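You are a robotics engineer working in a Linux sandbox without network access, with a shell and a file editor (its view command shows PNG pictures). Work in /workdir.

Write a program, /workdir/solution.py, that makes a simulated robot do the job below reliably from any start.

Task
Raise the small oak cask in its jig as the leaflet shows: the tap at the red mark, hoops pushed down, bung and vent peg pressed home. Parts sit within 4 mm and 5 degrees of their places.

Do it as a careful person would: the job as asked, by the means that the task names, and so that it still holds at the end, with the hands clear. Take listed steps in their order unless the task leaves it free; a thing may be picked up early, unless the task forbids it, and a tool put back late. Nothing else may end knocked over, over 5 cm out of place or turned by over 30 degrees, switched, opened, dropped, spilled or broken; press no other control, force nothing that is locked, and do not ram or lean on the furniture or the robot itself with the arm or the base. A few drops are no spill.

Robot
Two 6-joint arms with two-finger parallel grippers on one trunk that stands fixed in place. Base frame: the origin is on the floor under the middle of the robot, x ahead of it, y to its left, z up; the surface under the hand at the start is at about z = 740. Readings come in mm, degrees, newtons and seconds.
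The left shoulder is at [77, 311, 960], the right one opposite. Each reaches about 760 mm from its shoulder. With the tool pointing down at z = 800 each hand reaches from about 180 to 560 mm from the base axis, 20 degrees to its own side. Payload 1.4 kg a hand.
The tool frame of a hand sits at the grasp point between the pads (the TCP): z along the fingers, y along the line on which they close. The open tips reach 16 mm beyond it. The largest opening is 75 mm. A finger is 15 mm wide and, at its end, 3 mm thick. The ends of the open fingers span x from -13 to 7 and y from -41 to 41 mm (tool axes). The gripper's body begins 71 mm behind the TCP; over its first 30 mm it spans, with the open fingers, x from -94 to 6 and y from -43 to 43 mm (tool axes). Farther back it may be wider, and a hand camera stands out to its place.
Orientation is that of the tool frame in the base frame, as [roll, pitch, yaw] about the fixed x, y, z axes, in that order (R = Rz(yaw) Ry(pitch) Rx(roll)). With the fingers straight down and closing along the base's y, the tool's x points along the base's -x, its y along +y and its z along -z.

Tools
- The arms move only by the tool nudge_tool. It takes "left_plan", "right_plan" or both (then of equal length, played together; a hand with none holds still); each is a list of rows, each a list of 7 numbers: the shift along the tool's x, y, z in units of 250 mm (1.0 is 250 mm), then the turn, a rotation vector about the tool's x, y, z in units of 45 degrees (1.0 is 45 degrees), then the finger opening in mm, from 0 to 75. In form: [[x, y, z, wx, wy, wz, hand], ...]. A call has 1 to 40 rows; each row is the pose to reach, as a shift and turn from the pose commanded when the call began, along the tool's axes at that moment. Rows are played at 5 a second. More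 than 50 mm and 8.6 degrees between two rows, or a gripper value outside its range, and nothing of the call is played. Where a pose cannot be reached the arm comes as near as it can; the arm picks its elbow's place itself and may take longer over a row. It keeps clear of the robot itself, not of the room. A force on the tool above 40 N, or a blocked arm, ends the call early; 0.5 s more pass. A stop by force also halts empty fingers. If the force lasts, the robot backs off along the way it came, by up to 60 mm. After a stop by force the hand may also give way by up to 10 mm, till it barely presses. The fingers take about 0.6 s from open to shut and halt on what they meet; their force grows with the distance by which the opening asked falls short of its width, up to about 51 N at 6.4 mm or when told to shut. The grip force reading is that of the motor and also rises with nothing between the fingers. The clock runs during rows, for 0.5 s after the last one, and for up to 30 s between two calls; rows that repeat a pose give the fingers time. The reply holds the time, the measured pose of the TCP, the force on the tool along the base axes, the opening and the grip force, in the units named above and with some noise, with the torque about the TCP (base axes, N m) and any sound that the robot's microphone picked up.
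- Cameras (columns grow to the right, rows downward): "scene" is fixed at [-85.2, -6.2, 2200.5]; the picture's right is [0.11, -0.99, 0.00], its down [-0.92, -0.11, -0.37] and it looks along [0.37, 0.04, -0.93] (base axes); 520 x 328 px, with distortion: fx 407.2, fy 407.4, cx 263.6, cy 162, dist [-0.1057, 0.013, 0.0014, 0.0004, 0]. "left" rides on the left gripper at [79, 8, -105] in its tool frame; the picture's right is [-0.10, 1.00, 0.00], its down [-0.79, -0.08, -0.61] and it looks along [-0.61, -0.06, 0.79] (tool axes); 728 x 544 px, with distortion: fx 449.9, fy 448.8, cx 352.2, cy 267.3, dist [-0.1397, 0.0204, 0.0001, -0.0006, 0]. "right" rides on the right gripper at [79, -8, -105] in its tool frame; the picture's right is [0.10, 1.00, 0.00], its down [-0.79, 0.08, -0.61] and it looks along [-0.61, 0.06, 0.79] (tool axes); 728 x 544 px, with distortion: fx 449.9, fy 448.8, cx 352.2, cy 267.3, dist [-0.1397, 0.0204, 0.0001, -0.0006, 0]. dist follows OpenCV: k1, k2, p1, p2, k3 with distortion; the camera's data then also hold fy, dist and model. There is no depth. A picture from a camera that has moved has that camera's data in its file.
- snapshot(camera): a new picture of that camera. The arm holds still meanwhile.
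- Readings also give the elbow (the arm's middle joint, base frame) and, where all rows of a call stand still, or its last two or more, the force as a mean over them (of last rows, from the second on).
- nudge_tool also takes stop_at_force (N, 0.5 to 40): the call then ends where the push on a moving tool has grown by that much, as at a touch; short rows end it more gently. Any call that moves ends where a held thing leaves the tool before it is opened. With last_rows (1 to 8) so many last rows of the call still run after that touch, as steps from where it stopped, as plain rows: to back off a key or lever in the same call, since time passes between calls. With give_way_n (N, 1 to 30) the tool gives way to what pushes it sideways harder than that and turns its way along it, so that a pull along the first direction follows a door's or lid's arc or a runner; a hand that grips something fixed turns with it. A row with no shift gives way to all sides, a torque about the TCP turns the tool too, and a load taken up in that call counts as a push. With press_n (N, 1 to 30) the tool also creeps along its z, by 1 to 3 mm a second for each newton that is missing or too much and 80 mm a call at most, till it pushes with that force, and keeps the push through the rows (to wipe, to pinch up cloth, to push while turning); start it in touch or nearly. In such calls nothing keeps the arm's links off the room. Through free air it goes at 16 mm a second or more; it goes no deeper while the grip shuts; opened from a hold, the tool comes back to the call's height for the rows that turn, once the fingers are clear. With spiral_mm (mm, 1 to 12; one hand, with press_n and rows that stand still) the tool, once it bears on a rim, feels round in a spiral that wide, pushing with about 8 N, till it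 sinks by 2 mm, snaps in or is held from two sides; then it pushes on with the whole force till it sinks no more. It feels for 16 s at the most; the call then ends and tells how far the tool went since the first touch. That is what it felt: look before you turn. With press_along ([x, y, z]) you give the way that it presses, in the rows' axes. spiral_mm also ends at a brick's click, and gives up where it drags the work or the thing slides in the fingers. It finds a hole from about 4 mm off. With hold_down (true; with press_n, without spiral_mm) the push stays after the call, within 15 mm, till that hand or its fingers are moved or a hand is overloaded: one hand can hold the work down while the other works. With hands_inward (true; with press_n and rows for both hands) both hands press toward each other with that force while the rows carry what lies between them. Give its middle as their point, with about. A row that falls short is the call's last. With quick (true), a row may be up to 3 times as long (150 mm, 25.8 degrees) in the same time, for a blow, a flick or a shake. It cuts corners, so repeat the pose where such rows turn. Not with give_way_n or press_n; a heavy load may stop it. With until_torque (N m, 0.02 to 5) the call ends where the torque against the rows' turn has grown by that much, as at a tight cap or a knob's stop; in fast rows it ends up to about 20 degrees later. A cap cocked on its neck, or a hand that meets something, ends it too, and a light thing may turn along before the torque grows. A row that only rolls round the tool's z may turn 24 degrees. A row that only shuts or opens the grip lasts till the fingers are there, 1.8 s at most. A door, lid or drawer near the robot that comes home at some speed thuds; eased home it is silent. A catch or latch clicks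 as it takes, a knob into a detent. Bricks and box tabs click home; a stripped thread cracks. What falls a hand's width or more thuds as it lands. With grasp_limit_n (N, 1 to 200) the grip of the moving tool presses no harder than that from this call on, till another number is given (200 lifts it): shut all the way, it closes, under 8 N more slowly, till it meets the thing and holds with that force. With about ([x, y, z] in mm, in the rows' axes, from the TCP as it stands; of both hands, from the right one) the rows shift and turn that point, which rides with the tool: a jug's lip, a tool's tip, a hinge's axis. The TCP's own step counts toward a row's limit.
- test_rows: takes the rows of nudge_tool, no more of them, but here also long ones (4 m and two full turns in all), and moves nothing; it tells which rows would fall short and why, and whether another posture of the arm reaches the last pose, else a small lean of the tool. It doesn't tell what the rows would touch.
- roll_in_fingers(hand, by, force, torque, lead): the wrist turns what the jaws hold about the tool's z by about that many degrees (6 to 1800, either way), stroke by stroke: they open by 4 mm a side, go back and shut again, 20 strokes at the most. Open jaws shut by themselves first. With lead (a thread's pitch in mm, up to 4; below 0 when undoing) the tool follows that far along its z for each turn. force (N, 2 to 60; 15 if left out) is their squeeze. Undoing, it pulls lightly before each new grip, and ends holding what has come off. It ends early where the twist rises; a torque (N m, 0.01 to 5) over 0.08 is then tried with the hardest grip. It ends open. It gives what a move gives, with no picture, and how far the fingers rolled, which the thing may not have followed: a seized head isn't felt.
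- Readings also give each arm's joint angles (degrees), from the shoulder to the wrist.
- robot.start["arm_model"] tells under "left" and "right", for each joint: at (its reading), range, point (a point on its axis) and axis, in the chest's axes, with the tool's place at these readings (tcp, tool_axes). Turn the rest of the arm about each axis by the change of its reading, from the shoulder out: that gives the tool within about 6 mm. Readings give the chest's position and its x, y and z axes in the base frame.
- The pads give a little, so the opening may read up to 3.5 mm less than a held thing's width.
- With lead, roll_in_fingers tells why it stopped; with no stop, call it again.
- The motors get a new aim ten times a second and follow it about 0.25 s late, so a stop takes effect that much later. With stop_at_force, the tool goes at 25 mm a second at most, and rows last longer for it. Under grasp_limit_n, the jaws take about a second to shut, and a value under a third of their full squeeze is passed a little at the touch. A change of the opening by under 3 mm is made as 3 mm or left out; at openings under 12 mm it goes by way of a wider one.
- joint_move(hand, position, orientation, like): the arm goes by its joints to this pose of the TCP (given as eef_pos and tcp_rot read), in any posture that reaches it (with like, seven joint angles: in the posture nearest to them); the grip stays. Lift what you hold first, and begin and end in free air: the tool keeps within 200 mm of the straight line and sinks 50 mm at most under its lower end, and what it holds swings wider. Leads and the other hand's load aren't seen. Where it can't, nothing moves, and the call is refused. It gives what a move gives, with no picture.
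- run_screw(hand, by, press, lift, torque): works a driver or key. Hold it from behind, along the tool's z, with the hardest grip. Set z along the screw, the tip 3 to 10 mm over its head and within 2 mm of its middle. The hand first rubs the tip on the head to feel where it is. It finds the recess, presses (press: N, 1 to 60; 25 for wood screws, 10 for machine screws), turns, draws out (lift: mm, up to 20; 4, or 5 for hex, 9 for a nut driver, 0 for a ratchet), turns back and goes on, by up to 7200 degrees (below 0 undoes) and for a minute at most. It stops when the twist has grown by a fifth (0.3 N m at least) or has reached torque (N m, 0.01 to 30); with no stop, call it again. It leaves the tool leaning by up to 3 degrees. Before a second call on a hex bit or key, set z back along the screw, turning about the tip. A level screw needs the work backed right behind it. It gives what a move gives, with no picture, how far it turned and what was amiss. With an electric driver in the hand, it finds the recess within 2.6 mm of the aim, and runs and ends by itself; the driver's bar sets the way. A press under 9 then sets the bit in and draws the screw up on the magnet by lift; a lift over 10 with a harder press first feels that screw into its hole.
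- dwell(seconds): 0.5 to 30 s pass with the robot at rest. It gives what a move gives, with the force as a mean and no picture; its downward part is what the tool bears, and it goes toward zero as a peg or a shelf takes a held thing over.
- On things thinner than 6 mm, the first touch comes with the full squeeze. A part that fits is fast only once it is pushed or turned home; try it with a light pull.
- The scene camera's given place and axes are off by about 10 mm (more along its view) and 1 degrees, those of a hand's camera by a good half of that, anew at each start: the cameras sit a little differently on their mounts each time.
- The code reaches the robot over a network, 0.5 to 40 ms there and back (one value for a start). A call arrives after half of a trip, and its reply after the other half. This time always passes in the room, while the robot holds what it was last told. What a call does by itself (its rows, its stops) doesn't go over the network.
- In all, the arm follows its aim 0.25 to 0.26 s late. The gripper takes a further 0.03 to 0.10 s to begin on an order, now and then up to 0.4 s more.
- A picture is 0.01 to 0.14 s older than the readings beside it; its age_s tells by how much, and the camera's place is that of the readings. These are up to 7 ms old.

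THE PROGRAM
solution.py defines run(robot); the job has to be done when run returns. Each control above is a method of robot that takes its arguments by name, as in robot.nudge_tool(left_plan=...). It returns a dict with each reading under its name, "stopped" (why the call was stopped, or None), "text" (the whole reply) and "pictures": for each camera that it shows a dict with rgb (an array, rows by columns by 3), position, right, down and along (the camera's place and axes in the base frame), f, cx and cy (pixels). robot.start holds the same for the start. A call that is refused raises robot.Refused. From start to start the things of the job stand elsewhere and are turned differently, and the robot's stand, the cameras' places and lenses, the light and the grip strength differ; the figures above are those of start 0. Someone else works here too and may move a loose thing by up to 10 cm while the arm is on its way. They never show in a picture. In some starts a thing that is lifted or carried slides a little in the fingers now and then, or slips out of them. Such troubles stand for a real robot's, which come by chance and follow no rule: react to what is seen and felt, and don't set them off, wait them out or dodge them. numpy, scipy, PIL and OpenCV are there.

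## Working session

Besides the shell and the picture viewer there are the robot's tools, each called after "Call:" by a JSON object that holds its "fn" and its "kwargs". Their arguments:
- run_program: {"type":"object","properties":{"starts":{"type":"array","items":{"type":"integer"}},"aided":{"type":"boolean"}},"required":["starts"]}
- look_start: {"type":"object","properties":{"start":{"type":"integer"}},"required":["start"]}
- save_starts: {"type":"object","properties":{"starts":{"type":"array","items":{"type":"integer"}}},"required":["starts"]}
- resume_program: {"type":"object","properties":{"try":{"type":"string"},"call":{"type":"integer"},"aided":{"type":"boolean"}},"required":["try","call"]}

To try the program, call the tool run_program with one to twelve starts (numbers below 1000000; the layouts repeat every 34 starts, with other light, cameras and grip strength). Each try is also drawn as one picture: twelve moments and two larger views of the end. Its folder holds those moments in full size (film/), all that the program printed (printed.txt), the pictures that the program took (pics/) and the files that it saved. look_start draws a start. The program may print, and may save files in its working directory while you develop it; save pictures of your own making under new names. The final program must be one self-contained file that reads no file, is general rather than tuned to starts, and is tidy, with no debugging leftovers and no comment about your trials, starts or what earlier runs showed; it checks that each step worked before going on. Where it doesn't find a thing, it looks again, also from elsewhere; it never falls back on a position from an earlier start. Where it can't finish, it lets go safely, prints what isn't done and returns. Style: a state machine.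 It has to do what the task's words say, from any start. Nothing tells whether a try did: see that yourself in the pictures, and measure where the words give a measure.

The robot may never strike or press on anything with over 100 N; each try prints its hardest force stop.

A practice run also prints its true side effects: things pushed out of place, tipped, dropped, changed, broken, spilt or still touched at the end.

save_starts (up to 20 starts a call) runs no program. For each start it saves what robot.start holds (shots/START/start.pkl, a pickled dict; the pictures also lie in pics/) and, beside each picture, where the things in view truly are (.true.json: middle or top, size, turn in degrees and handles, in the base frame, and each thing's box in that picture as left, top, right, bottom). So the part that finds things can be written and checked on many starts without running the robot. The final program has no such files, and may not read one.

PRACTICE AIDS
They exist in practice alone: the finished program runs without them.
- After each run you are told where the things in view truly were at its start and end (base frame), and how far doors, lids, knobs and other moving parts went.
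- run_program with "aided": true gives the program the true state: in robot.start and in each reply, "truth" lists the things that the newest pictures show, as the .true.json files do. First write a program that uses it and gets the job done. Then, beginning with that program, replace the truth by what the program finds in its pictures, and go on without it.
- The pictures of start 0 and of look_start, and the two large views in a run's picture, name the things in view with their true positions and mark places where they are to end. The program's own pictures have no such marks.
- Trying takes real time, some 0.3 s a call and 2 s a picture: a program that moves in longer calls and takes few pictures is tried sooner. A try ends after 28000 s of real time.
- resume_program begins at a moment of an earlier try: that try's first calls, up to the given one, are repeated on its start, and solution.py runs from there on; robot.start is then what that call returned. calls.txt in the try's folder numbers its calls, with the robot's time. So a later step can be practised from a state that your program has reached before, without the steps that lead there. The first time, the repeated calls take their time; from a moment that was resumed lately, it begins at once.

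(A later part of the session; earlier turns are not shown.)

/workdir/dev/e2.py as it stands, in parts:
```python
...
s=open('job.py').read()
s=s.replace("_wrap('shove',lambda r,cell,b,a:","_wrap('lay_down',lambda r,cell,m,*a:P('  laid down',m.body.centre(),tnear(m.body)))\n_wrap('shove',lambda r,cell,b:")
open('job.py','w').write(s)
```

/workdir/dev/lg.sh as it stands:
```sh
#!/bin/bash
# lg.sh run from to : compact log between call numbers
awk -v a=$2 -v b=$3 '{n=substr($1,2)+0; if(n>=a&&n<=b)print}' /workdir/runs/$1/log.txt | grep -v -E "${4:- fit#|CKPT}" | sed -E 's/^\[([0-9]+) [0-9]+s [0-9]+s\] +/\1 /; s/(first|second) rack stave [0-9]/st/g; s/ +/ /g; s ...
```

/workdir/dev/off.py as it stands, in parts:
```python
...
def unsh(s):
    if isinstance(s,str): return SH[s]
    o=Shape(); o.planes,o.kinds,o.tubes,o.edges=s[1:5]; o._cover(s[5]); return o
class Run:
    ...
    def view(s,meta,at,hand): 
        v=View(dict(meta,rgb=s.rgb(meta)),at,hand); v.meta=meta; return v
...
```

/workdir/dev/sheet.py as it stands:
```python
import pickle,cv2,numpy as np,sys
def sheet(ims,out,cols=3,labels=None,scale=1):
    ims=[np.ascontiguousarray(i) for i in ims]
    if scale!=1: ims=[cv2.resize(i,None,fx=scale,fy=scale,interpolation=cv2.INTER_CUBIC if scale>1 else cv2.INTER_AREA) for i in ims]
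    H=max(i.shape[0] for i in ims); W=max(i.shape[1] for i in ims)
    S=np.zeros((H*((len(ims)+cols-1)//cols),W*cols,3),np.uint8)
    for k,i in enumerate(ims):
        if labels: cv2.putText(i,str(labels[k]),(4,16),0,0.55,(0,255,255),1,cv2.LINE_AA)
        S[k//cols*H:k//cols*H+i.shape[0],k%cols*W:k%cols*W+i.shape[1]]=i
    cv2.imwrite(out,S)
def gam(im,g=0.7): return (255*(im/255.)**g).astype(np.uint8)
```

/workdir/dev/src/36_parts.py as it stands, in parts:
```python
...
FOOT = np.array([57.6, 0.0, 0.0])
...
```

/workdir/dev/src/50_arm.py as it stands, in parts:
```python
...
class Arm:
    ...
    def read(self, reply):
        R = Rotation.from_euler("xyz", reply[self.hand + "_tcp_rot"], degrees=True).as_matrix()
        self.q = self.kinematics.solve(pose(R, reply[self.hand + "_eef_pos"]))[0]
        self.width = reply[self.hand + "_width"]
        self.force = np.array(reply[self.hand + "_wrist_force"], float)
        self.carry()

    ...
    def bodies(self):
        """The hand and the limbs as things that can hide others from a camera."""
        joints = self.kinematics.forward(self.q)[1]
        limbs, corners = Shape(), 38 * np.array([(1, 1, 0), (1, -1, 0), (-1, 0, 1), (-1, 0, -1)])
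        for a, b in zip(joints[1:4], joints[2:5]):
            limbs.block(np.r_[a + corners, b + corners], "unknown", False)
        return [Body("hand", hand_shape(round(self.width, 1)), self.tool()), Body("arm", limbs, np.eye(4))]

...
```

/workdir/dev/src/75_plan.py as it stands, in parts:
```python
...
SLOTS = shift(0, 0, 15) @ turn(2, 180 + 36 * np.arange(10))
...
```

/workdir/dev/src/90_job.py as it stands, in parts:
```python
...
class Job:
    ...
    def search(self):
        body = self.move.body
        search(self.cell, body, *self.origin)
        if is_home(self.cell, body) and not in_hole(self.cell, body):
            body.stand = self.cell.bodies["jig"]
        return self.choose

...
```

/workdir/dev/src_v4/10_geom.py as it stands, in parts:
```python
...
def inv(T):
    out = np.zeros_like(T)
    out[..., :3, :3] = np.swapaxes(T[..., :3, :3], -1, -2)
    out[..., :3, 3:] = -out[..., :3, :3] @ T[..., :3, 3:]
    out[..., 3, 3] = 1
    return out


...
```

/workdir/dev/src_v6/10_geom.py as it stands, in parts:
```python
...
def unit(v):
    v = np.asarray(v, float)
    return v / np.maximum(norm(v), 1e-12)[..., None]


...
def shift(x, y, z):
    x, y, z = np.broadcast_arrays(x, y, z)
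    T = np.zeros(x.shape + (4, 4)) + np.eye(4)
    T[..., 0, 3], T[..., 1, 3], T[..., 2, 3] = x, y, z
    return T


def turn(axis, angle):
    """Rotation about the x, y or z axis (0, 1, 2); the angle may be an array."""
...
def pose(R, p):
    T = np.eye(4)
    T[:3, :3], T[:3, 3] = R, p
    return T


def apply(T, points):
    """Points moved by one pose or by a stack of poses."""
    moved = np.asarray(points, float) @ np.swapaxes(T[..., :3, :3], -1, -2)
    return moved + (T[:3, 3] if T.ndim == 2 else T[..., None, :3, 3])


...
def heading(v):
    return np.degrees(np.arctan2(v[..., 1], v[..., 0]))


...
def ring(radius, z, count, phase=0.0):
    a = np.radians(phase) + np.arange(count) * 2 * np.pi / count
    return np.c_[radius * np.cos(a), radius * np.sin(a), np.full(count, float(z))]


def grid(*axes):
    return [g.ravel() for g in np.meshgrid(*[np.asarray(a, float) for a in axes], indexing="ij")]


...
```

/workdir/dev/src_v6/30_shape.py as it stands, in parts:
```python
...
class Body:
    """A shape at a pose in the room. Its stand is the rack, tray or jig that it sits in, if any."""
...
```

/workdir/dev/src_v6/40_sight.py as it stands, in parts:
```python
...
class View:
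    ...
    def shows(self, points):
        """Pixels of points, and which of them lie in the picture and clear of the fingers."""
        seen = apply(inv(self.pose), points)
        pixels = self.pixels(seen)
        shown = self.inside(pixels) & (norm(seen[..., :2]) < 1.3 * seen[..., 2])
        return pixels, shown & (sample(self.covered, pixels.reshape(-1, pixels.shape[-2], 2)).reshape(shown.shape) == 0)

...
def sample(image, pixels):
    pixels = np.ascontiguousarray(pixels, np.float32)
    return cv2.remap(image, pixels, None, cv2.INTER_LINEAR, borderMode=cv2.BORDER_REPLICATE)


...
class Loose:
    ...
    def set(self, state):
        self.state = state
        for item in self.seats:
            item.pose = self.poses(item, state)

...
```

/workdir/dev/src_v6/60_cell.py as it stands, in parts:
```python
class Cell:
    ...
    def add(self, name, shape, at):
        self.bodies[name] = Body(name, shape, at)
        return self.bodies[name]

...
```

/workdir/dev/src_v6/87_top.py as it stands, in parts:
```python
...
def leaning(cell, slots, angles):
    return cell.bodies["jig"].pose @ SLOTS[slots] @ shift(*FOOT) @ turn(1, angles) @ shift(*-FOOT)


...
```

View /workdir/pics/a.png

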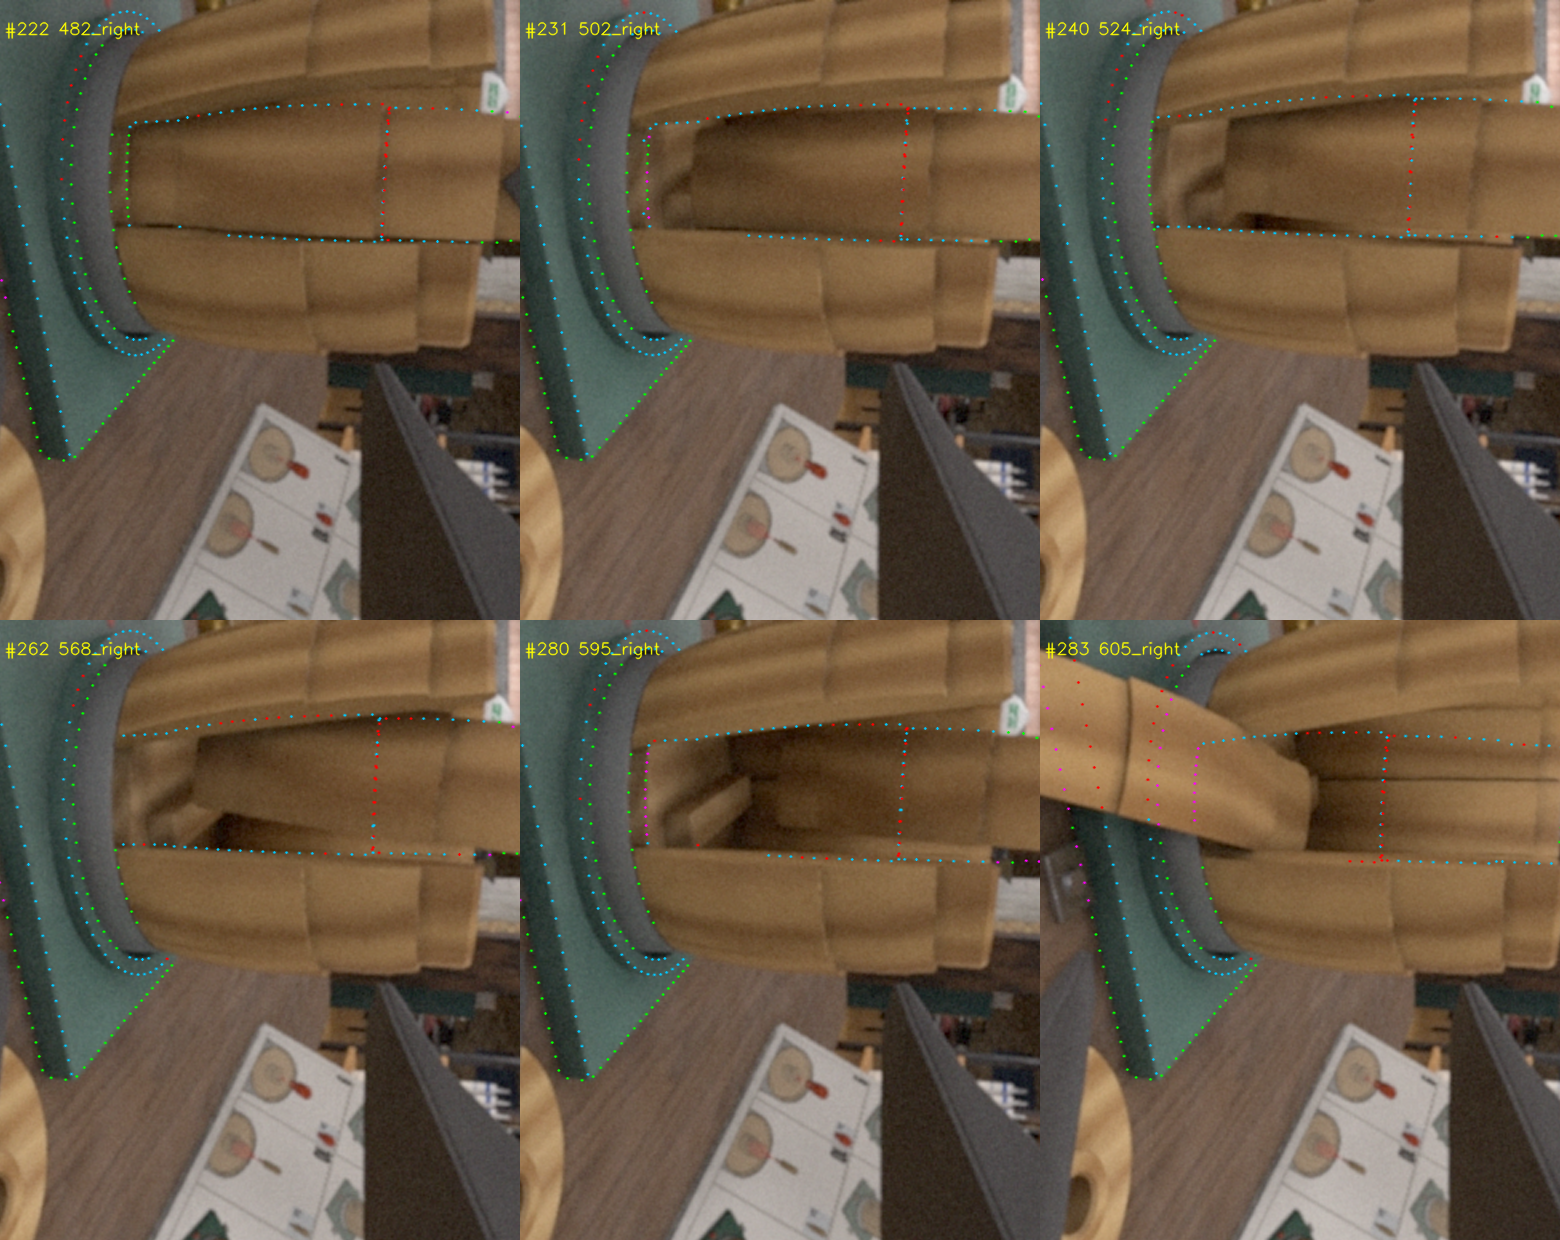

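```bash
cd /workdir/dev; cat > t34.py <<'E'
import re,glob,numpy as np,sys
np.set_printoptions(precision=1,suppress=True,linewidth=200)
V=lambda s:np.array(s.split(),float)
rows=[]
for f in sorted(glob.glob('/workdir/runs/04[3-9]*/log.txt')):
    cur=None
    for l in open(f):
        m=re.search(r'STATE fetch \w+ rack stave \d (\w+) pinch (\d) lean (\d+) from (\w+) slot (\d)',l)
        if m: cur=dict(run=f.split('/')[3],hand=m[1],pinch=m[2],lean=m[3],slot=m[5],corr=[],bear=[],last=None,n=0,call=l.split()[0]); continue
        if cur is None: continue
        if 'picked' in l: cur['picked']=1
        if not cur.get('picked'): continue
        m=re.search(r'steer \[(.*?)\]',l)
        if m: cur['last']=V(m[1]); cur['n']+=1
        m=re.search(r'locate .* (True|False) \d \[(.*?)\] \[(.*?)\]',l)
        if m and cur['last'] is not None:
            p=V(m[2]); x=6
            if cur['n']==1 and cur['first'][0]>17: x=15
            cur['corr'].append(p-cur['last']-[x,0,27]); cur['last']=None
        elif m and 'first' not in cur: cur['first']=V(m[2])
        m=re.search(r'bear .*-> \d \[(.*?)\]',l)
        if m: cur['bear'].append(V(m[1]))
        if 'DONE' in l and cur['bear']:
            e=cur['bear'][-1]; c=np.sum(cur['corr'],0); print(cur['run'][:3]+cur['run'][9:],cur['call'],cur['hand'][0],cur['pinch'],cur['lean'],'s'+cur['slot'],'C' if cur['first'][0]>17 else ' ','nb',len(cur['bear']),'final',e,'first-only',e-c,'corr',*[k for k in cur['corr'][:4]]); rows.append(np.r_[e,e-c]); cur=None
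R=np.array(rows); print(np.median(R,0),1.48*np.median(np.abs(R-np.median(R,0)),0))
E
python t34.py | sed 's/ \+/ /g; s/\[ /[/g; s/ \]/]/g' | cut -c1-150
```

```text
04513 [138 l 0 10 s0 nb 6 final [0.7 -0.8 0.7] first-only [1.3 0.8 0.6] corr [-0.6 -1.6 0.1]
04513 [173 l 0 15 s9 C nb 6 final [1.3 -0.9 0.7] first-only [8.9 -0.2 0.7] corr [-7.6 -0.7 0.]
04513 [207 l 0 50 s5 nb 45 final [6.7 0.6 16.6] first-only [8.2 -18.7 18.5] corr [-0.2 1.3 0.4] [-0.7 0.4 0.5] [-2.6 1.5 -1.4] [-1.9 3.3 -0.6]
04513 [441 r 0 30 s3 nb 6 final [1.6 1.4 0.8] first-only [2. 1.4 0.3] corr [-1.4 -1. 0.4] [1.8 0.9 -0.7] [-0.8 0.1 0.8]
04513 [487 r 0 60 s5 nb 5 final [-0.5 -0.3 1.3] first-only [-2.3 5.3 -2.] corr [0.7 -3.6 2.1] [0.3 -4.1 0.4] [0.8 2.1 0.8]
04513 [528 r 0 40 s4 C nb 6 final [1.8 -1.2 0.7] first-only [10.7 -0.5 -0.1] corr [-8.9 -0.7 0.8]
04513 [561 l 0 25 s6 C nb 7 final [1.3 0.8 0.3] first-only [10.2 0.6 0.7] corr [-8.9 0.2 -0.4]
04513 [595 l 0 0 s9 nb 6 final [0.2 -2.6 1.1] first-only [-0.3 -3.9 1.2] corr [0.5 1.3 -0.1]
04513 [631 l 0 10 s8 C nb 7 final [0.7 -0. 0.8] first-only [10.4 -2.8 1.3] corr [-9.2 1.3 -0.3] [0. 1.8 -0.4] [-0.5 -0.3 0.2]
04513 [671 l 0 20 s7 C nb 5 final [0.8 0.1 1.4] first-only [2.6 1.4 0.5] corr [-0.8 -0.3 0.1] [-1. -1. 0.8]
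04513 [707 l 0 35 s3 C nb 5 final [-2.5 -0.2 0.9] first-only [7.3 -2.1 1.5] corr [-9.3 1.3 -0.1] [-0.5 0.6 -0.5]
04513 [743 l 0 15 s1 nb 6 final [1.5 0.7 1.1] first-only [1.5 1. 0.8] corr [0. -0.3 0.3]
04513 [777 l 0 30 s2 C nb 6 final [0.3 -1. 0.8] first-only [-1.2 -1. 1.] corr [2.3 -0.5 -0.5] [-0.8 0.5 0.3]
0456 [200 r 0 40 s0 nb 5 final [0.9 1.9 0.1] first-only [-0.8 3.3 0.1] corr [1.7 -1.4 0.]
0456 [263 l 0 55 s3 nb 7 final [-0.7 0.2 0.9] first-only [0.6 -1.5 2.2] corr [-1.5 1.7 -0.9] [0.2 0. -0.4]
0456 [303 r 0 50 s4 nb 6 final [0.4 -2.3 1.9] first-only [-2.1 -1.1 2.6] corr [2.5 -1.2 -0.7]
0456 [344 l 1 40 s5 nb 8 final [0.6 -1.4 0.9] first-only [2.4 -2. 2.1] corr [-1.8 0.6 -1.2]
0456 [383 l 0 35 s6 C nb 6 final [0.5 0.6 1.1] first-only [8.7 0.3 2.3] corr [-8.2 0.3 -1.2]
0456 [419 l 0 30 s2 nb 5 final [1.3 -1.3 1.2] first-only [0.4 -1.1 1.2] corr [-0.3 0. -0.3] [1.2 -0.2 0.3]
0456 [456 r 0 50 s4 C nb 16 final [-2.3 0.4 1.1] first-only [12. 4.2 -5.4] corr [-10.2 2. 2.4] [-0.4 0.4 0.5] [0.7 -4.8 3.2] [-3.1 1.5 0.2]
0456 [550 l 0 30 s7 C nb 9 final [0.4 -1.4 3.2] first-only [10.3 -1.6 3.4] corr [-9.9 0.2 -0.2]
0456 [587 l 0 55 s3 C nb 7 final [0. -0.8 1.8] first-only [8.7 0.1 2.2] corr [-8.7 -0.9 -0.4]
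0456 [624 l 0 30 s2 C nb 6 final [2.3 -0.4 1.] first-only [11.1 1.4 1.8] corr [-8.3 -0.9 -0.6] [-0.5 -0.9 -0.2]
0456 [663 l 0 25 s1 C nb 5 final [-0.4 -0.7 1.4] first-only [-0.8 -0.4 1.2] corr [0.3 -0.5 -0.1] [0.1 0.2 0.3]
0456 [702 r 0 55 s8 C nb 6 final [0.5 1. 0.1] first-only [6.9 2. 3.6] corr [-6.6 -0.6 -3.] [0.2 -0.4 -0.5]
0456 [744 r 0 45 s9 C nb 6 final [2.5 -2.1 0.4] first-only [1.7 -1.4 0.3] corr [-1.8 0.3 0.1] [2.6 -1. 0.]
0459 [163 r 0 35 s0 nb 5 final [0.6 -0.7 0.9] first-only [0.2 1. 0.4] corr [0.4 -1.7 0.5]
0459 [198 l 0 45 s5 nb 5 final [0.5 0.9 1.9] first-only [-1. -1.5 1.7] corr [1.5 2.4 0.2]
0459 [233 r 0 15 s2 nb 23 final [-1.5 0.6 5.] first-only [0.2 5.5 5.7] corr [0.2 -0.4 -0.3] [-0.3 -0.5 0.] [-1.9 -2.8 -0.4] [0.3 -1.2 0.]
0459 [299 r 0 45 s4 nb 7 final [1.8 -0.5 2.6] first-only [0.3 -0.1 2.] corr [1.5 -0.4 0.6]
0459 [333 l 0 25 s6 C nb 6 final [1.7 0.3 0.4] first-only [10.9 0.4 0.4] corr [-9.2 -0.1 0.]
0459 [369 r 0 30 s3 nb 5 final [1.4 -1.3 0.9] first-only [2.1 -1.4 1.1] corr [-0.7 0.1 -0.2]
0459 [402 l 0 20 s7 C nb 7 final [2. 0.3 1.] first-only [10.5 -0.3 0.9] corr [-8.5 0.6 0.1]
0459 [437 l 0 10 s1 nb 7 final [-0.7 -1.2 -0.5] first-only [-0.7 -1.5 0.7] corr [0. 0.3 -1.2]
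0459 [472 l 0 25 s2 C nb 6 final [-0.5 -0.4 1.7] first-only [-0.4 -0.6 1.4] corr [-0.1 -0.1 0.1] [0. 0.3 0.2]
0459 [507 r 0 50 s8 C nb 5 final [-1.2 -0.4 0.2] first-only [8.3 0.9 -0.1] corr [-9.5 -1.3 0.3]
0459 [541 r 0 40 s9 C nb 5 final [1.8 1.4 0.8] first-only [3.4 5.1 1.3] corr [0.1 -1.9 -0.1] [-1.8 -2.6 0.1] [0.1 0.8 -0.5]
0460 [133 l 0 15 s0 nb 7 final [-0.8 -1.2 -0.5] first-only [-0.3 2. 0.6] corr [-0.6 -2.5 -0.6] [0.1 -0.7 -0.5]
0460 [170 r 0 40 s4 nb 6 final [2. -2.3 0.8] first-only [2.5 -1. 1.2] corr [-0.5 -1.3 -0.4]
0460 [240 l 0 55 s5 nb 6 final [0.5 0.8 1.1] first-only [0.8 -4.1 2.4] corr [0.4 4.5 -0.5] [-0.7 0.4 -0.8]
0460 [278 l 0 30 s6 C nb 5 final [1.8 0.9 1.] first-only [10.4 1.1 1.1] corr [-8.6 -0.2 -0.1]
0460 [309 l 0 20 s7 C nb 7 final [0.6 1.2 1.2] first-only [8.7 1.2 1.7] corr [-8.1 0. -0.5]
0460 [342 l 0 20 s8 nb 7 final [0.7 0.1 -0.] first-only [0.8 -0.4 0.2] corr [-0.1 0.5 -0.2]
0460 [379 l 0 35 s3 nb 9 final [-0.1 -1.1 1.3] first-only [-3.1 2. 1.5] corr [1.9 -1. 0.7] [0.2 -2.2 0.3] [0.9 0.1 -1.2]
0465 [128 l 0 30 s0 nb 7 final [0.8 -0.1 0.6] first-only [1.4 0.6 0.5] corr [-0.6 -0.7 0.1]
0465 [162 l 0 20 s5 nb 10 final [0.1 2.4 0.1] first-only [6.7 -1.4 6.2] corr [-2.8 1.9 -4.] [-0.2 1.4 -0.3] [-1.3 0.3 -1.3] [0.3 -0.5 0.1]
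0465 [229 r 0 20 s2 nb 5 final [1.9 -0.8 0.5] first-only [1.7 -0.8 0.9] corr [0.2 0. -0.4]
0465 [261 r 0 45 s4 C nb 7 final [-0.5 -1. 0.4] first-only [8.9 -1.4 1.6] corr [-9.4 0.4 -1.2]
0465 [296 r 0 35 s9 nb 6 final [0.3 1.7 -0.1] first-only [-1.1 2. 0.5] corr [1.4 -0.3 -0.6]
0465 [330 l 0 15 s8 C nb 7 final [0.2 0.6 1.2] first-only [8.6 -0.8 1.3] corr [-8.3 0.9 -0.4] [-0.3 0.6 0.4] [0.2 -0.1 -0.1]
0465 [381 l 0 15 s7 C nb 6 final [0.7 1. 0.4] first-only [9.2 0.3 0.4] corr [-8.5 0.7 0.]
0465 [476 l 0 45 s6 C nb 8 final [-2.2 1.2 0.8] first-only [-3. -3.5 -0.7] corr [0.8 -0.7 0.1] [-1.3 4.9 1.7] [1.3 0.5 -0.3]
0465 [518 l 0 45 s3 nb 13 final [0.6 -2.5 0.8] first-only [9.8 -5.1 5.6] corr [-2.9 1.6 -4.1] [-6.3 1. -0.7]
0470 [135 l 0 20 s0 nb 7 final [2.4 -0.4 1.1] first-only [2.4 0.8 0.9] corr [0. -1.2 0.2]
0470 [169 r 0 40 s4 nb 6 final [0.7 -0.8 1.5] first-only [-13.7 1.5 2.6] corr [14. -2.4 -0.6] [0.4 0.1 -0.5]
0470 [208 l 0 15 s9 nb 7 final [2.7 -0.5 0.6] first-only [1.7 -0.1 0.5] corr [1. -0.4 0.1]
0470 [242 l 0 15 s8 C nb 7 final [1.5 0.8 1.3] first-only [9.8 0.3 1.] corr [-8.3 0.5 0.3]
0470 [275 l 0 55 s5 nb 6 final [0.5 -0.3 1.1] first-only [-0.4 0.6 1.8] corr [0.9 -0.9 -0.7]
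0470 [308 l 0 30 s6 C nb 7 final [1. 1.4 1.3] first-only [9.4 1.3 0.9] corr [-8.4 0.1 0.4]
0470 [340 l 0 25 s7 C nb 6 final [1.8 0.6 0.4] first-only [2.2 0.1 0.1] corr [0.3 1.1 0.4] [-0.7 -0.6 -0.1]
0470 [375 l 0 20 s1 nb 7 final [-0. -1.7 1.3] first-only [0.4 3.8 0.5] corr [-1.2 -5.5 0.9] [0.8 0. -0.1]
0470 [415 l 0 35 s3 C nb 6 final [1.7 -1. 1.6] first-only [8. 4. 1.7] corr [-6.6 -4.4 -0.2] [0.3 -0.6 0.1]
0470 [454 l 0 40 s2 C nb 38 final [-4.2 -0.9 2.3] first-only [-116. -15.1 21.8] corr [0.8 -0.2 -0.3] [11.4 3.7 1.9] [3.2 -0.3 -3.3] [7.6 -1.6 -2.2]
0475 [135 r 0 35 s0 nb 6 final [1.3 1.3 -0.1] first-only [0.5 2.6 0.5] corr [0.8 -1.3 -0.6]
0475 [169 l 0 20 s5 nb 5 final [-1.9 0.3 0.2] first-only [-3.5 -2.1 1.1] corr [1.6 1.8 -0.3] [0. 0.6 -0.6]
0475 [209 r 0 20 s2 nb 7 final [-0.7 -0.4 1.8] first-only [-1.7 -1.3 1.3] corr [1. 0.9 0.5]
0475 [247 r 0 45 s4 C nb 6 final [1. -0.5 0.1] first-only [10.6 -1.2 0.9] corr [-9.6 0.7 -0.8]
0475 [281 l 0 25 s6 C nb 6 final [0.4 -0.3 1.6] first-only [9.5 -0.7 1.1] corr [-9.1 0.4 0.5]
0475 [314 l 0 10 s9 C nb 6 final [1.8 -0.1 1.2] first-only [9.8 0.9 1.5] corr [-8. -1. -0.3]
0475 [346 l 0 10 s8 nb 5 final [1.7 1. 1.8] first-only [1.5 0.7 1.8] corr [0.2 0.3 0.]
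0475 [377 l 0 25 s7 C nb 6 final [0.8 0.4 0.8] first-only [-0. 0.4 1.3] corr [0.9 -0.5 -0.1] [-0.1 0.5 -0.4]
0475 [411 l 0 40 s3 C nb 6 final [-0.2 -1. 0.2] first-only [8.8 -1.4 0.6] corr [-9. 0.4 -0.4]
0475 [446 l 0 55 s2 nb 8 final [1.1 0.8 1.5] first-only [1.8 0.9 1.6] corr [-0.7 -0.1 -0.1]
0475 [487 l 0 45 s1 C nb 6 final [1. 0.3 1.5] first-only [0.8 -0.1 1.3] corr [-0.1 0. 0.] [0.3 0.4 0.2]
[0.7 -0.2 0.9 1.9 -0. 1.1] [1.1 1.3 0.6 5. 1.9 0.9]
```

```bash
cd /workdir/dev; cat > t35.py <<'E'
from off import *
out=[]
for f in sorted(glob.glob('/workdir/runs/04[0-9]*/log.txt')):
    L=open(f).read().split('\n'); run=f.split('/')[3]; r=None
    for i,l in enumerate(L):
        if 'DONE' in l and 'stave' in l.split('(')[0] and 'jig' in l:
            fits=[x for x in L[i-6:i] if 'fit#' in x and ' locate ' in x]
            if fits: out.append(re.findall(r'stave \d (\S+)',fits[0])[:1])
        if ' leans ' in l:
            k=[int(re.search(r'fit#(\d+)',x)[1]) for x in L[i-3:i] if 'fit#' in x]
            if not k: continue
            r=r or Run(run); rec=r.fits[k[-1]]; meta,at,hand,sc=rec['views'][0]; view=r.view(meta,rec['after'][0],hand)
            B=[Body(n,unsh(x),p1) for n,x,p0,p1 in rec['B']]; cell=SimpleNamespace(bodies={b.name:b for b in B})
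            hb=cell.bodies['hand']; 
            angles=np.arange(-2,8,0.2)
            a, rr = grid(np.radians(np.linspace(-13, 13, 7)), [58.8, 54.3, 63.8])
            rims = apply(leaning(cell, np.arange(10)[:, None], angles), np.c_[rr * np.cos(a), rr * np.sin(a), 150 + 0 * rr])
            pixels, shown = view.shows(rims.reshape(-1, len(rr), 3))
            light, shown = [each.reshape(10, len(angles), 7, 3) for each in (sample(view.light()[1], pixels).mean(-1), shown)]
            ridge = np.sort((light[..., 0] - light[..., 1:].max(-1)) * shown.all(-1), -1)[..., -4]
            e=apply(inv(cell.bodies['jig'].pose),view.pose[:3,3])-[0,0,165]
            print(run,k[-1],l.split()[0],ridge.max(1),'az %d el %d'%(heading(e),np.degrees(np.arcsin(unit(e)[2]))),l.split()[-1])
print(' '.join(o[0] for o in out if o))
E
python t35.py
```

```text
045_start13 338 [817 [0.65 0.53 0.8  0.43 0.44 0.53 0.58 0.38 0.45 0.57] az -149 el 52 1000212000
045_start13 340 [827 [0.37 0.33 0.4  0.3  0.23 0.02 0.   0.21 0.47 0.47] az 132 el 38 4000201000
045_start13 352 [853 [0.42 0.4  0.42 0.4  0.42 0.47 0.47 0.39 0.72 0.59] az 128 el 42 4000201000
045_start13 354 [865 [ 0.36  0.33  0.38  0.31  0.28  0.01 -0.02  0.42  0.46  0.42] az 133 el 38 4000002000
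045_start6 370 [786 [0.57 0.41 0.36 0.4  0.37 0.32 0.32 0.4  0.31 0.41] az -161 el 57 0000020404
045_start6 372 [797 [0.37 0.45 0.33 0.02 0.39 0.42 0.3  0.45 0.45 0.48] az 148 el 56 4000000004
045_start6 383 [830 [0.36 0.48 0.51 0.38 0.38 0.44 0.33 0.45 0.41 0.37] az -139 el 66 4000000004
045_start9 234 [582 [0.38 0.45 0.42 0.46 0.44 0.5  0.41 0.45 0.37 0.4 ] az -129 el 59 6030000242
045_start9 236 [593 [0.57 0.43 0.35 0.23 0.45 0.42 0.4  0.55 0.47 0.55] az 140 el 62 6030000244
045_start9 238 [604 [0.39 0.43 0.41 0.49 0.41 0.53 0.46 0.54 0.46 0.36] az 114 el 81 6030000244
045_start9 249 [635 [0.55 0.21 0.34 0.42 0.47 0.48 0.37 0.41 0.6  0.69] az 126 el 42 6030000244
045_start9 252 [653 [0.58 0.4  0.39 0.43 0.48 0.47 0.47 0.46 0.37 0.32] az -129 el 52 6030000244
047_start0 285 [609 [0.45 0.26 0.   0.4  0.44 0.51 0.47 0.44 0.49 0.42] az -160 el 70 57-1000000
047_start5 232 [526 [0.71 0.35 0.37 0.41 0.29 0.35 0.11 0.59 0.47 0.58] az 160 el 42 3524000000
047_start5 234 [536 [0.48 0.52 0.42 0.49 0.42 0.43 0.36 0.48 0.61 0.52] az 133 el 46 3524000000
047_start5 236 [546 [0.43 0.29 0.41 0.56 0.43 0.37 0.36 0.38 0.38 0.34] az -113 el 44 3524000000
047_start5 293 [724 [0.47 0.49 0.32 0.05 0.32 0.32 0.37 0.43 0.44 0.46] az 125 el 42 0006540110
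047_start5 295 [734 [0.38 0.6  0.4  0.47 0.42 0.45 0.39 0.48 0.59 0.49] az 133 el 46 5003200110
047_start5 297 [745 [0.42 0.28 0.38 0.6  0.39 0.33 0.35 0.34 0.34 0.36] az -113 el 44 5003200110
0.84/0.72/67 0.95/0.71/51 0.95/0.76/72 0.98/0.77/74 0.90/0.76/19 0.94/0.84/40 0.94/0.70/51 0.64/0.11/4 0.87/0.66/29 0.79/0.77/34 0.86/0.81/22 0.94/0.49/70 0.96/0.76/84 0.93/0.77/61 0.92/0.80/43 0.95/0.70/59 0.92/0.41/65 0.93/0.75/32 0.95/0.73/36 0.69/0.73/36 0.93/0.50/45 0.84/0.54/22 0.91/0.76/29 0.92/0.85/25 0.95/0.39/79 0.97/0.68/68 0.92/0.73/70 0.90/0.72/43 0.96/0.88/43 0.87/0.82/41 0.95/0.86/43 0.84/0.77/25 0.89/0.78/17 0.81/0.80/33 0.85/0.79/23 0.88/0.50/54 0.96/0.62/85 0.38/0.50/10 0.95/0.62/44 0.78/0.77/8 0.89/0.80/33 0.79/0.77/33 0.90/0.64/63 0.95/0.46/69 0.95/0.71/44 0.95/0.38/38 0.90/0.68/30 0.77/0.62/15 0.97/0.66/80 0.88/0.77/21 0.89/0.74/31 0.85/0.88/41 0.91/0.63/72 0.92/0.66/56 0.95/0.75/41 0.91/0.70/42 0.87/0.79/43 0.80/0.90/9 0.73/0.54/36 0.69/0.68/21 0.49/0.59/21 0.90/0.60/62 0.95/0.63/67 0.96/0.72/41 0.95/0.73/41 0.94/0.78/57 0.88/0.66/42 0.95/0.74/55 0.87/0.80/16 0.72/0.77/30 0.73/0.56/36 0.84/0.72/12
```

```bash
cd /workdir/dev; ./lg.sh 047_start5 523 604 " fit#|CKPT|steer|watch" 130; ./lg.sh 047_start5 721 783 " fit#|CKPT|steer|watch" 130; grep -h -A0 leans ../runs/04[0-5]*/log.txt | cut -c1-110
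```

```text
523 DONE st jig ('oak stave', array([14., 5., -0.]), -54.0, 5) 3524000000
526 leans [3.2 4.6 0. 4.2 0.8 0.8 0. 0. 0.6 0.6] 3524000000
533 pushed 0 42 66 0.70
536 leans [3. 5. 2.4 4.4 1. 1. 0.2 0.6 0. 0.2] 3524000000
543 pushed 3 82.00 63 0.20
546 leans [3.4 4.6 1.8 3.6 0.2 1. 0.8 0.8 0.8 0.8] 3524000000
546 STATE fetch copper hoop right pinch lean 40 from None slot None
549 locate copper hoop True
552 locate copper hoop True
554 reached copper hoop right lean 40 skew 0 err [0.8 -0.4 1.6]
555 shut 1.80
557 picked copper hoop right w 1.80 q [0. 50.5 70.6 19.9 13.3 15.4]
562 locate copper hoop True [0.3 1.6 194.2] [0.5 -0.8] 59.90
567 locate copper hoop True [0.3 -0.6 175.8] [-0. 0.1] 60.00
571 bear [-0. 0. 0.] -> [3.2 -0.3 165.3] [-8.3 0.] 60.20 w 1.60
572 bear [-0. 0. -0.2] -> [4. -1.5 163.7] [-3.4 -0.] 60.10 w 1.80
573 bear [-0. 0. -0.3] -> [8.6 1.8 164.2] [-1.8 -0.7] 59.90 w 1.80
573 work_in -0.81
576 work_in 8.72
580 locate copper hoop True [-2.2 -2.3 173.9] [2.3 1.8] 60.00
583 bear [-0. 0. 0.] -> [3.3 -0.4 166.2] [-8. 0.] 60.10 w 1.80
584 bear [-0. 0. -0.2] -> [6.7 1.8 165.8] [-3.4 -0.4] 60.20 w 1.80
585 bear [-0. 0. -0.3] -> [7.7 2.7 166.1] [-1.7 -1.1] 60.00 w 1.60
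585 work_in 1.07
588 work_in 9.57
592 locate copper hoop True [-1.2 -0.7 174.3] [0.8 1.1] 60.20
595 bear [-0. 0. 0.] -> [3.1 -0.7 165.5] [-7.9 -0.1] 60.10 w 1.60
596 bear [-0. 0. -0.2] -> [4.3 -0.7 165.3] [-3.1 -0.1] 60.10 w 1.60
597 bear [-0. 0. -0.3] -> [6.7 2.5 165.1] [-1.5 -1.1] 60.20 w 1.60
597 work_in 0.06
599 work_in 12.14
603 locate copper hoop True [-2. -0.9 176.8] [1.6 1.6] 60.00
603 TROUBLE place 1 Trouble('the copper hoop has not gone over the staves')
603 STATE recover
721 DONE copper hoop None ('copper hoop', array([12., 9., -2.]), -102.0, 0) 0006540110
724 leans [0. 0.4 0.6 0. 6.2 4.8 0.6 1.4 0.4 0.] 0006540110
731 pushed 0 42 66 0.70
734 leans [4.2 0. 0.8 3.8 2.8 0.8 0.4 1. 0.4 0.] 5003200110
742 pushed 3 80.50 63 0.20
745 leans [4.6 0. 0. 2. 2. 0.2 1. 2. 1.4 0.6] 5003200110
745 STATE fetch copper hoop right pinch lean 40 from None slot None
748 locate copper hoop True
751 locate copper hoop True
752 reached copper hoop right lean 40 skew 0 err [-1.1 0.2 0.4]
753 shut 1.80
755 picked copper hoop right w 1.80 q [-1.3 37.9 93.3 10.9 18.3 22.7]
761 locate copper hoop True [-2. 1.5 197.5] [0.4 0.3] 70.20
766 locate copper hoop True [-1.3 0.6 178.8] [-0.2 -0.3] 70.10
769 bear [-0. 0. 0.] -> [1.4 0.9 164.4] [-8. 0.] 70.20 w 0.80
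770 bear [-0. 0. -0.2] -> [3.1 -0. 157.2] [-2.4 0.4] 70.00 w 0.80
771 bear [-0. 0. -0.3] -> [3.3 0.5 150.1] [-0.1 0.1] 69.60 w 0.80
771 work_in -14.92
772 bear [-0. 0. -0.3] -> [6.3 3.5 148.8] [1.1 -0.6] 69.70 w 0.80
773 bear [-0. 0. -0.5] -> [-1.2 1.7 138.2] [6.1 -0.3] 69.90 w 0.80
773 work_in -26.85
775 locate copper hoop True [-0.3 0.7 137.7] [7.3 0.6] 69.80
782 heights [107.3 107.8 108.3 108.3 108.8] ('copper hoop', array([14., 5., 0.]), -28.0, 0)
783 DONE copper hoop jig ('copper hoop', array([14., 5., 0.]), -28.0, 0) 0001110001
783 STATE fetch second iron hoop left pinch lean 30 from None slot None
[817 1692s 114s]   leans [0.2 0.6 0.2 0.4 2.4 1.2 1.2 0.  0.  0. ] 1000212000
--
[827 1716s 116s]   leans [4.2 0.6 0.8 1.2 2.8 0.  0.  0.  0.4 0.6] 4000201000
--
[853 1776s 119s]   leans [3.4 0.  0.8 1.4 2.6 0.8 1.6 0.  0.  0. ] 4000201000
--
[865 1809s 121s]   leans [4.6 1.  1.4 1.6 1.2 0.  0.  0.  0.4 0.8] 4000002000
--
[786 1710s 122s]   leans [1.2 1.  0.6 0.2 0.2 2.  0.2 4.  0.6 3.4] 0000020404
--
[797 1742s 124s]   leans [5.  0.6 0.8 0.  0.  0.2 0.4 0.6 0.8 4.6] 4000000004
--
[830 1830s 127s]   leans [4.8 1.  0.6 0.2 0.  0.  0.  0.2 0.4 4. ] 4000000004
--
[582 1255s 89s]   leans [5.4 0.6 2.8 0.2 0.4 0.2 0.8 2.2 4.6 2. ] 6030000242
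--
[593 1288s 91s]   leans [5.2 0.2 2.4 0.6 0.  0.4 0.6 2.  4.2 4.4] 6030000244
--
[604 1314s 92s]   leans [5.4 0.4 2.2 0.2 0.6 0.  0.6 2.  4.6 4.2] 6030000244
--
[635 1388s 95s]   leans [4.6 0.2 3.4 0.  1.  1.  0.8 1.6 3.4 3.4] 6030000244
--
[653 1436s 98s]   leans [5.8 0.4 2.8 0.  0.2 0.4 0.8 2.4 4.8 4.4] 6030000244
```

```bash
cd /workdir/dev; cat > t36.py <<'E'
from core import *
import glob,re
pats=[]
for f in sorted(glob.glob('/workdir/runs/0*/log.txt')+glob.glob('/workdir/runs/0*/printed.txt')):
    for l in open(f):
        m=re.search(r'leans \[(.*?)\] (\S+)',l)
        if m: pats.append((f.split('/')[3],np.array(m[1].split(),float),m[2]))
middles=np.stack(grid(*[np.arange(-18,18.1,0.5)]*2),-1)
def plan(leans,azs):
    P=SLOTS@shift(*FOOT)@turn(1,leans)@shift(*-FOOT)
    tops=apply(P,ring(61,150,21)[[-1,0,1]]).reshape(-1,3)[:,:2]; out=[]
    for az in azs:
        side=np.cos(np.radians(heading(tops)-az))
        first=67.8-cdist(middles,tops[side>-0.05]).max(1); second=67.8-cdist(middles,np.where(side[:,None]>0.3,61*unit(tops),tops)).max(1)
        R=turn(2,-az)[:2,:2]
        out.append((min(first.max(),second.max()),(az-180)%360/36,R@middles[first.argmax()],R@middles[second.argmax()],first.max(),second.max()))
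    whole=(67.8-cdist(middles,tops).max(1)).max()
    return max(out,key=lambda o:o[0]),whole
seen_=set()
for r,l,t in pats:
    if t in seen_ or len(l)!=10: continue
    seen_.add(t); b,w=plan(l,range(0,360,9)); print(r,t,'level %.1f tap %.1f best %.1f slot %.1f'%(w,plan(l,[180])[0][0],b[0],b[1]),b[2].round(1),b[3].round(1),'%.1f %.1f'%b[4:])
E
python t36.py; grep -h "DONE.*stave" ../runs/04*/log.txt | awk '{print $NF}' | grep -v -- - | sort | uniq | tr '\n' ' '
```

```text
030_start14 2001330000 level -0.2 tap 1.0 best 5.1 slot 4.2 [12.5 -0.4] [-1.6 -0.2] 6.3 5.1
030_start14 2000330000 level 0.8 tap 2.2 best 4.3 slot 5.2 [17.8  0.7] [-1.7  1.8] 4.8 4.3
032_start14 6000100000 level -0.5 tap 4.2 best 5.1 slot 9.2 [16.8  0.1] [-1.6 -0.2] 6.9 5.1
045_start13 1000212000 level 3.4 tap 3.6 best 5.9 slot 5.2 [13.1 -0.6] [-0.6 -0.4] 6.7 5.9
045_start13 4000201000 level -1.9 tap 3.1 best 3.1 slot 8.8 [20.9  1.1] [-3.5 -0.7] 5.2 3.1
045_start13 4000002000 level -0.5 tap 3.3 best 4.6 slot 8.8 [21.2  1.4] [-1.8  1.1] 4.7 4.6
045_start6 0000020404 level -0.1 tap 0.9 best 2.7 slot 8.2 [18.6  0.1] [-2.  -0.7] 4.0 2.7
045_start6 4000000004 level -0.2 tap 3.3 best 4.9 slot 9.2 [16.1  0.3] [-0.7  0.2] 5.2 4.9
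045_start9 6030000242 level -2.6 tap -2.6 best 0.5 slot 1.0 [12.8 -1.9] [-3.1 -5.1] 2.3 0.5
045_start9 6030000244 level -1.6 tap -1.6 best 1.2 slot 8.8 [24.4 -0.4] [-1.1  0.4] 2.4 1.2
047_start0 57-1000000 level -2.1 tap 2.2 best 4.3 slot 0.2 [17.2 -0.2] [-1.1 -0.3] 4.5 4.3
047_start5 3524000000 level -0.7 tap 0.7 best 1.7 slot 1.8 [20.1 -2.1] [ 0.9 -2.9] 2.0 1.7
047_start5 0006540110 level -1.5 tap -1.4 best 4.1 slot 4.2 [15.6  1.2] [-0.   1.1] 4.5 4.1
047_start5 5003200110 level -1.9 tap 0.8 best 1.8 slot 8.5 [11.8  2.6] [-4.8  1. ] 2.1 1.8
0000020404 1000212000 3524000000 6030000242 
```

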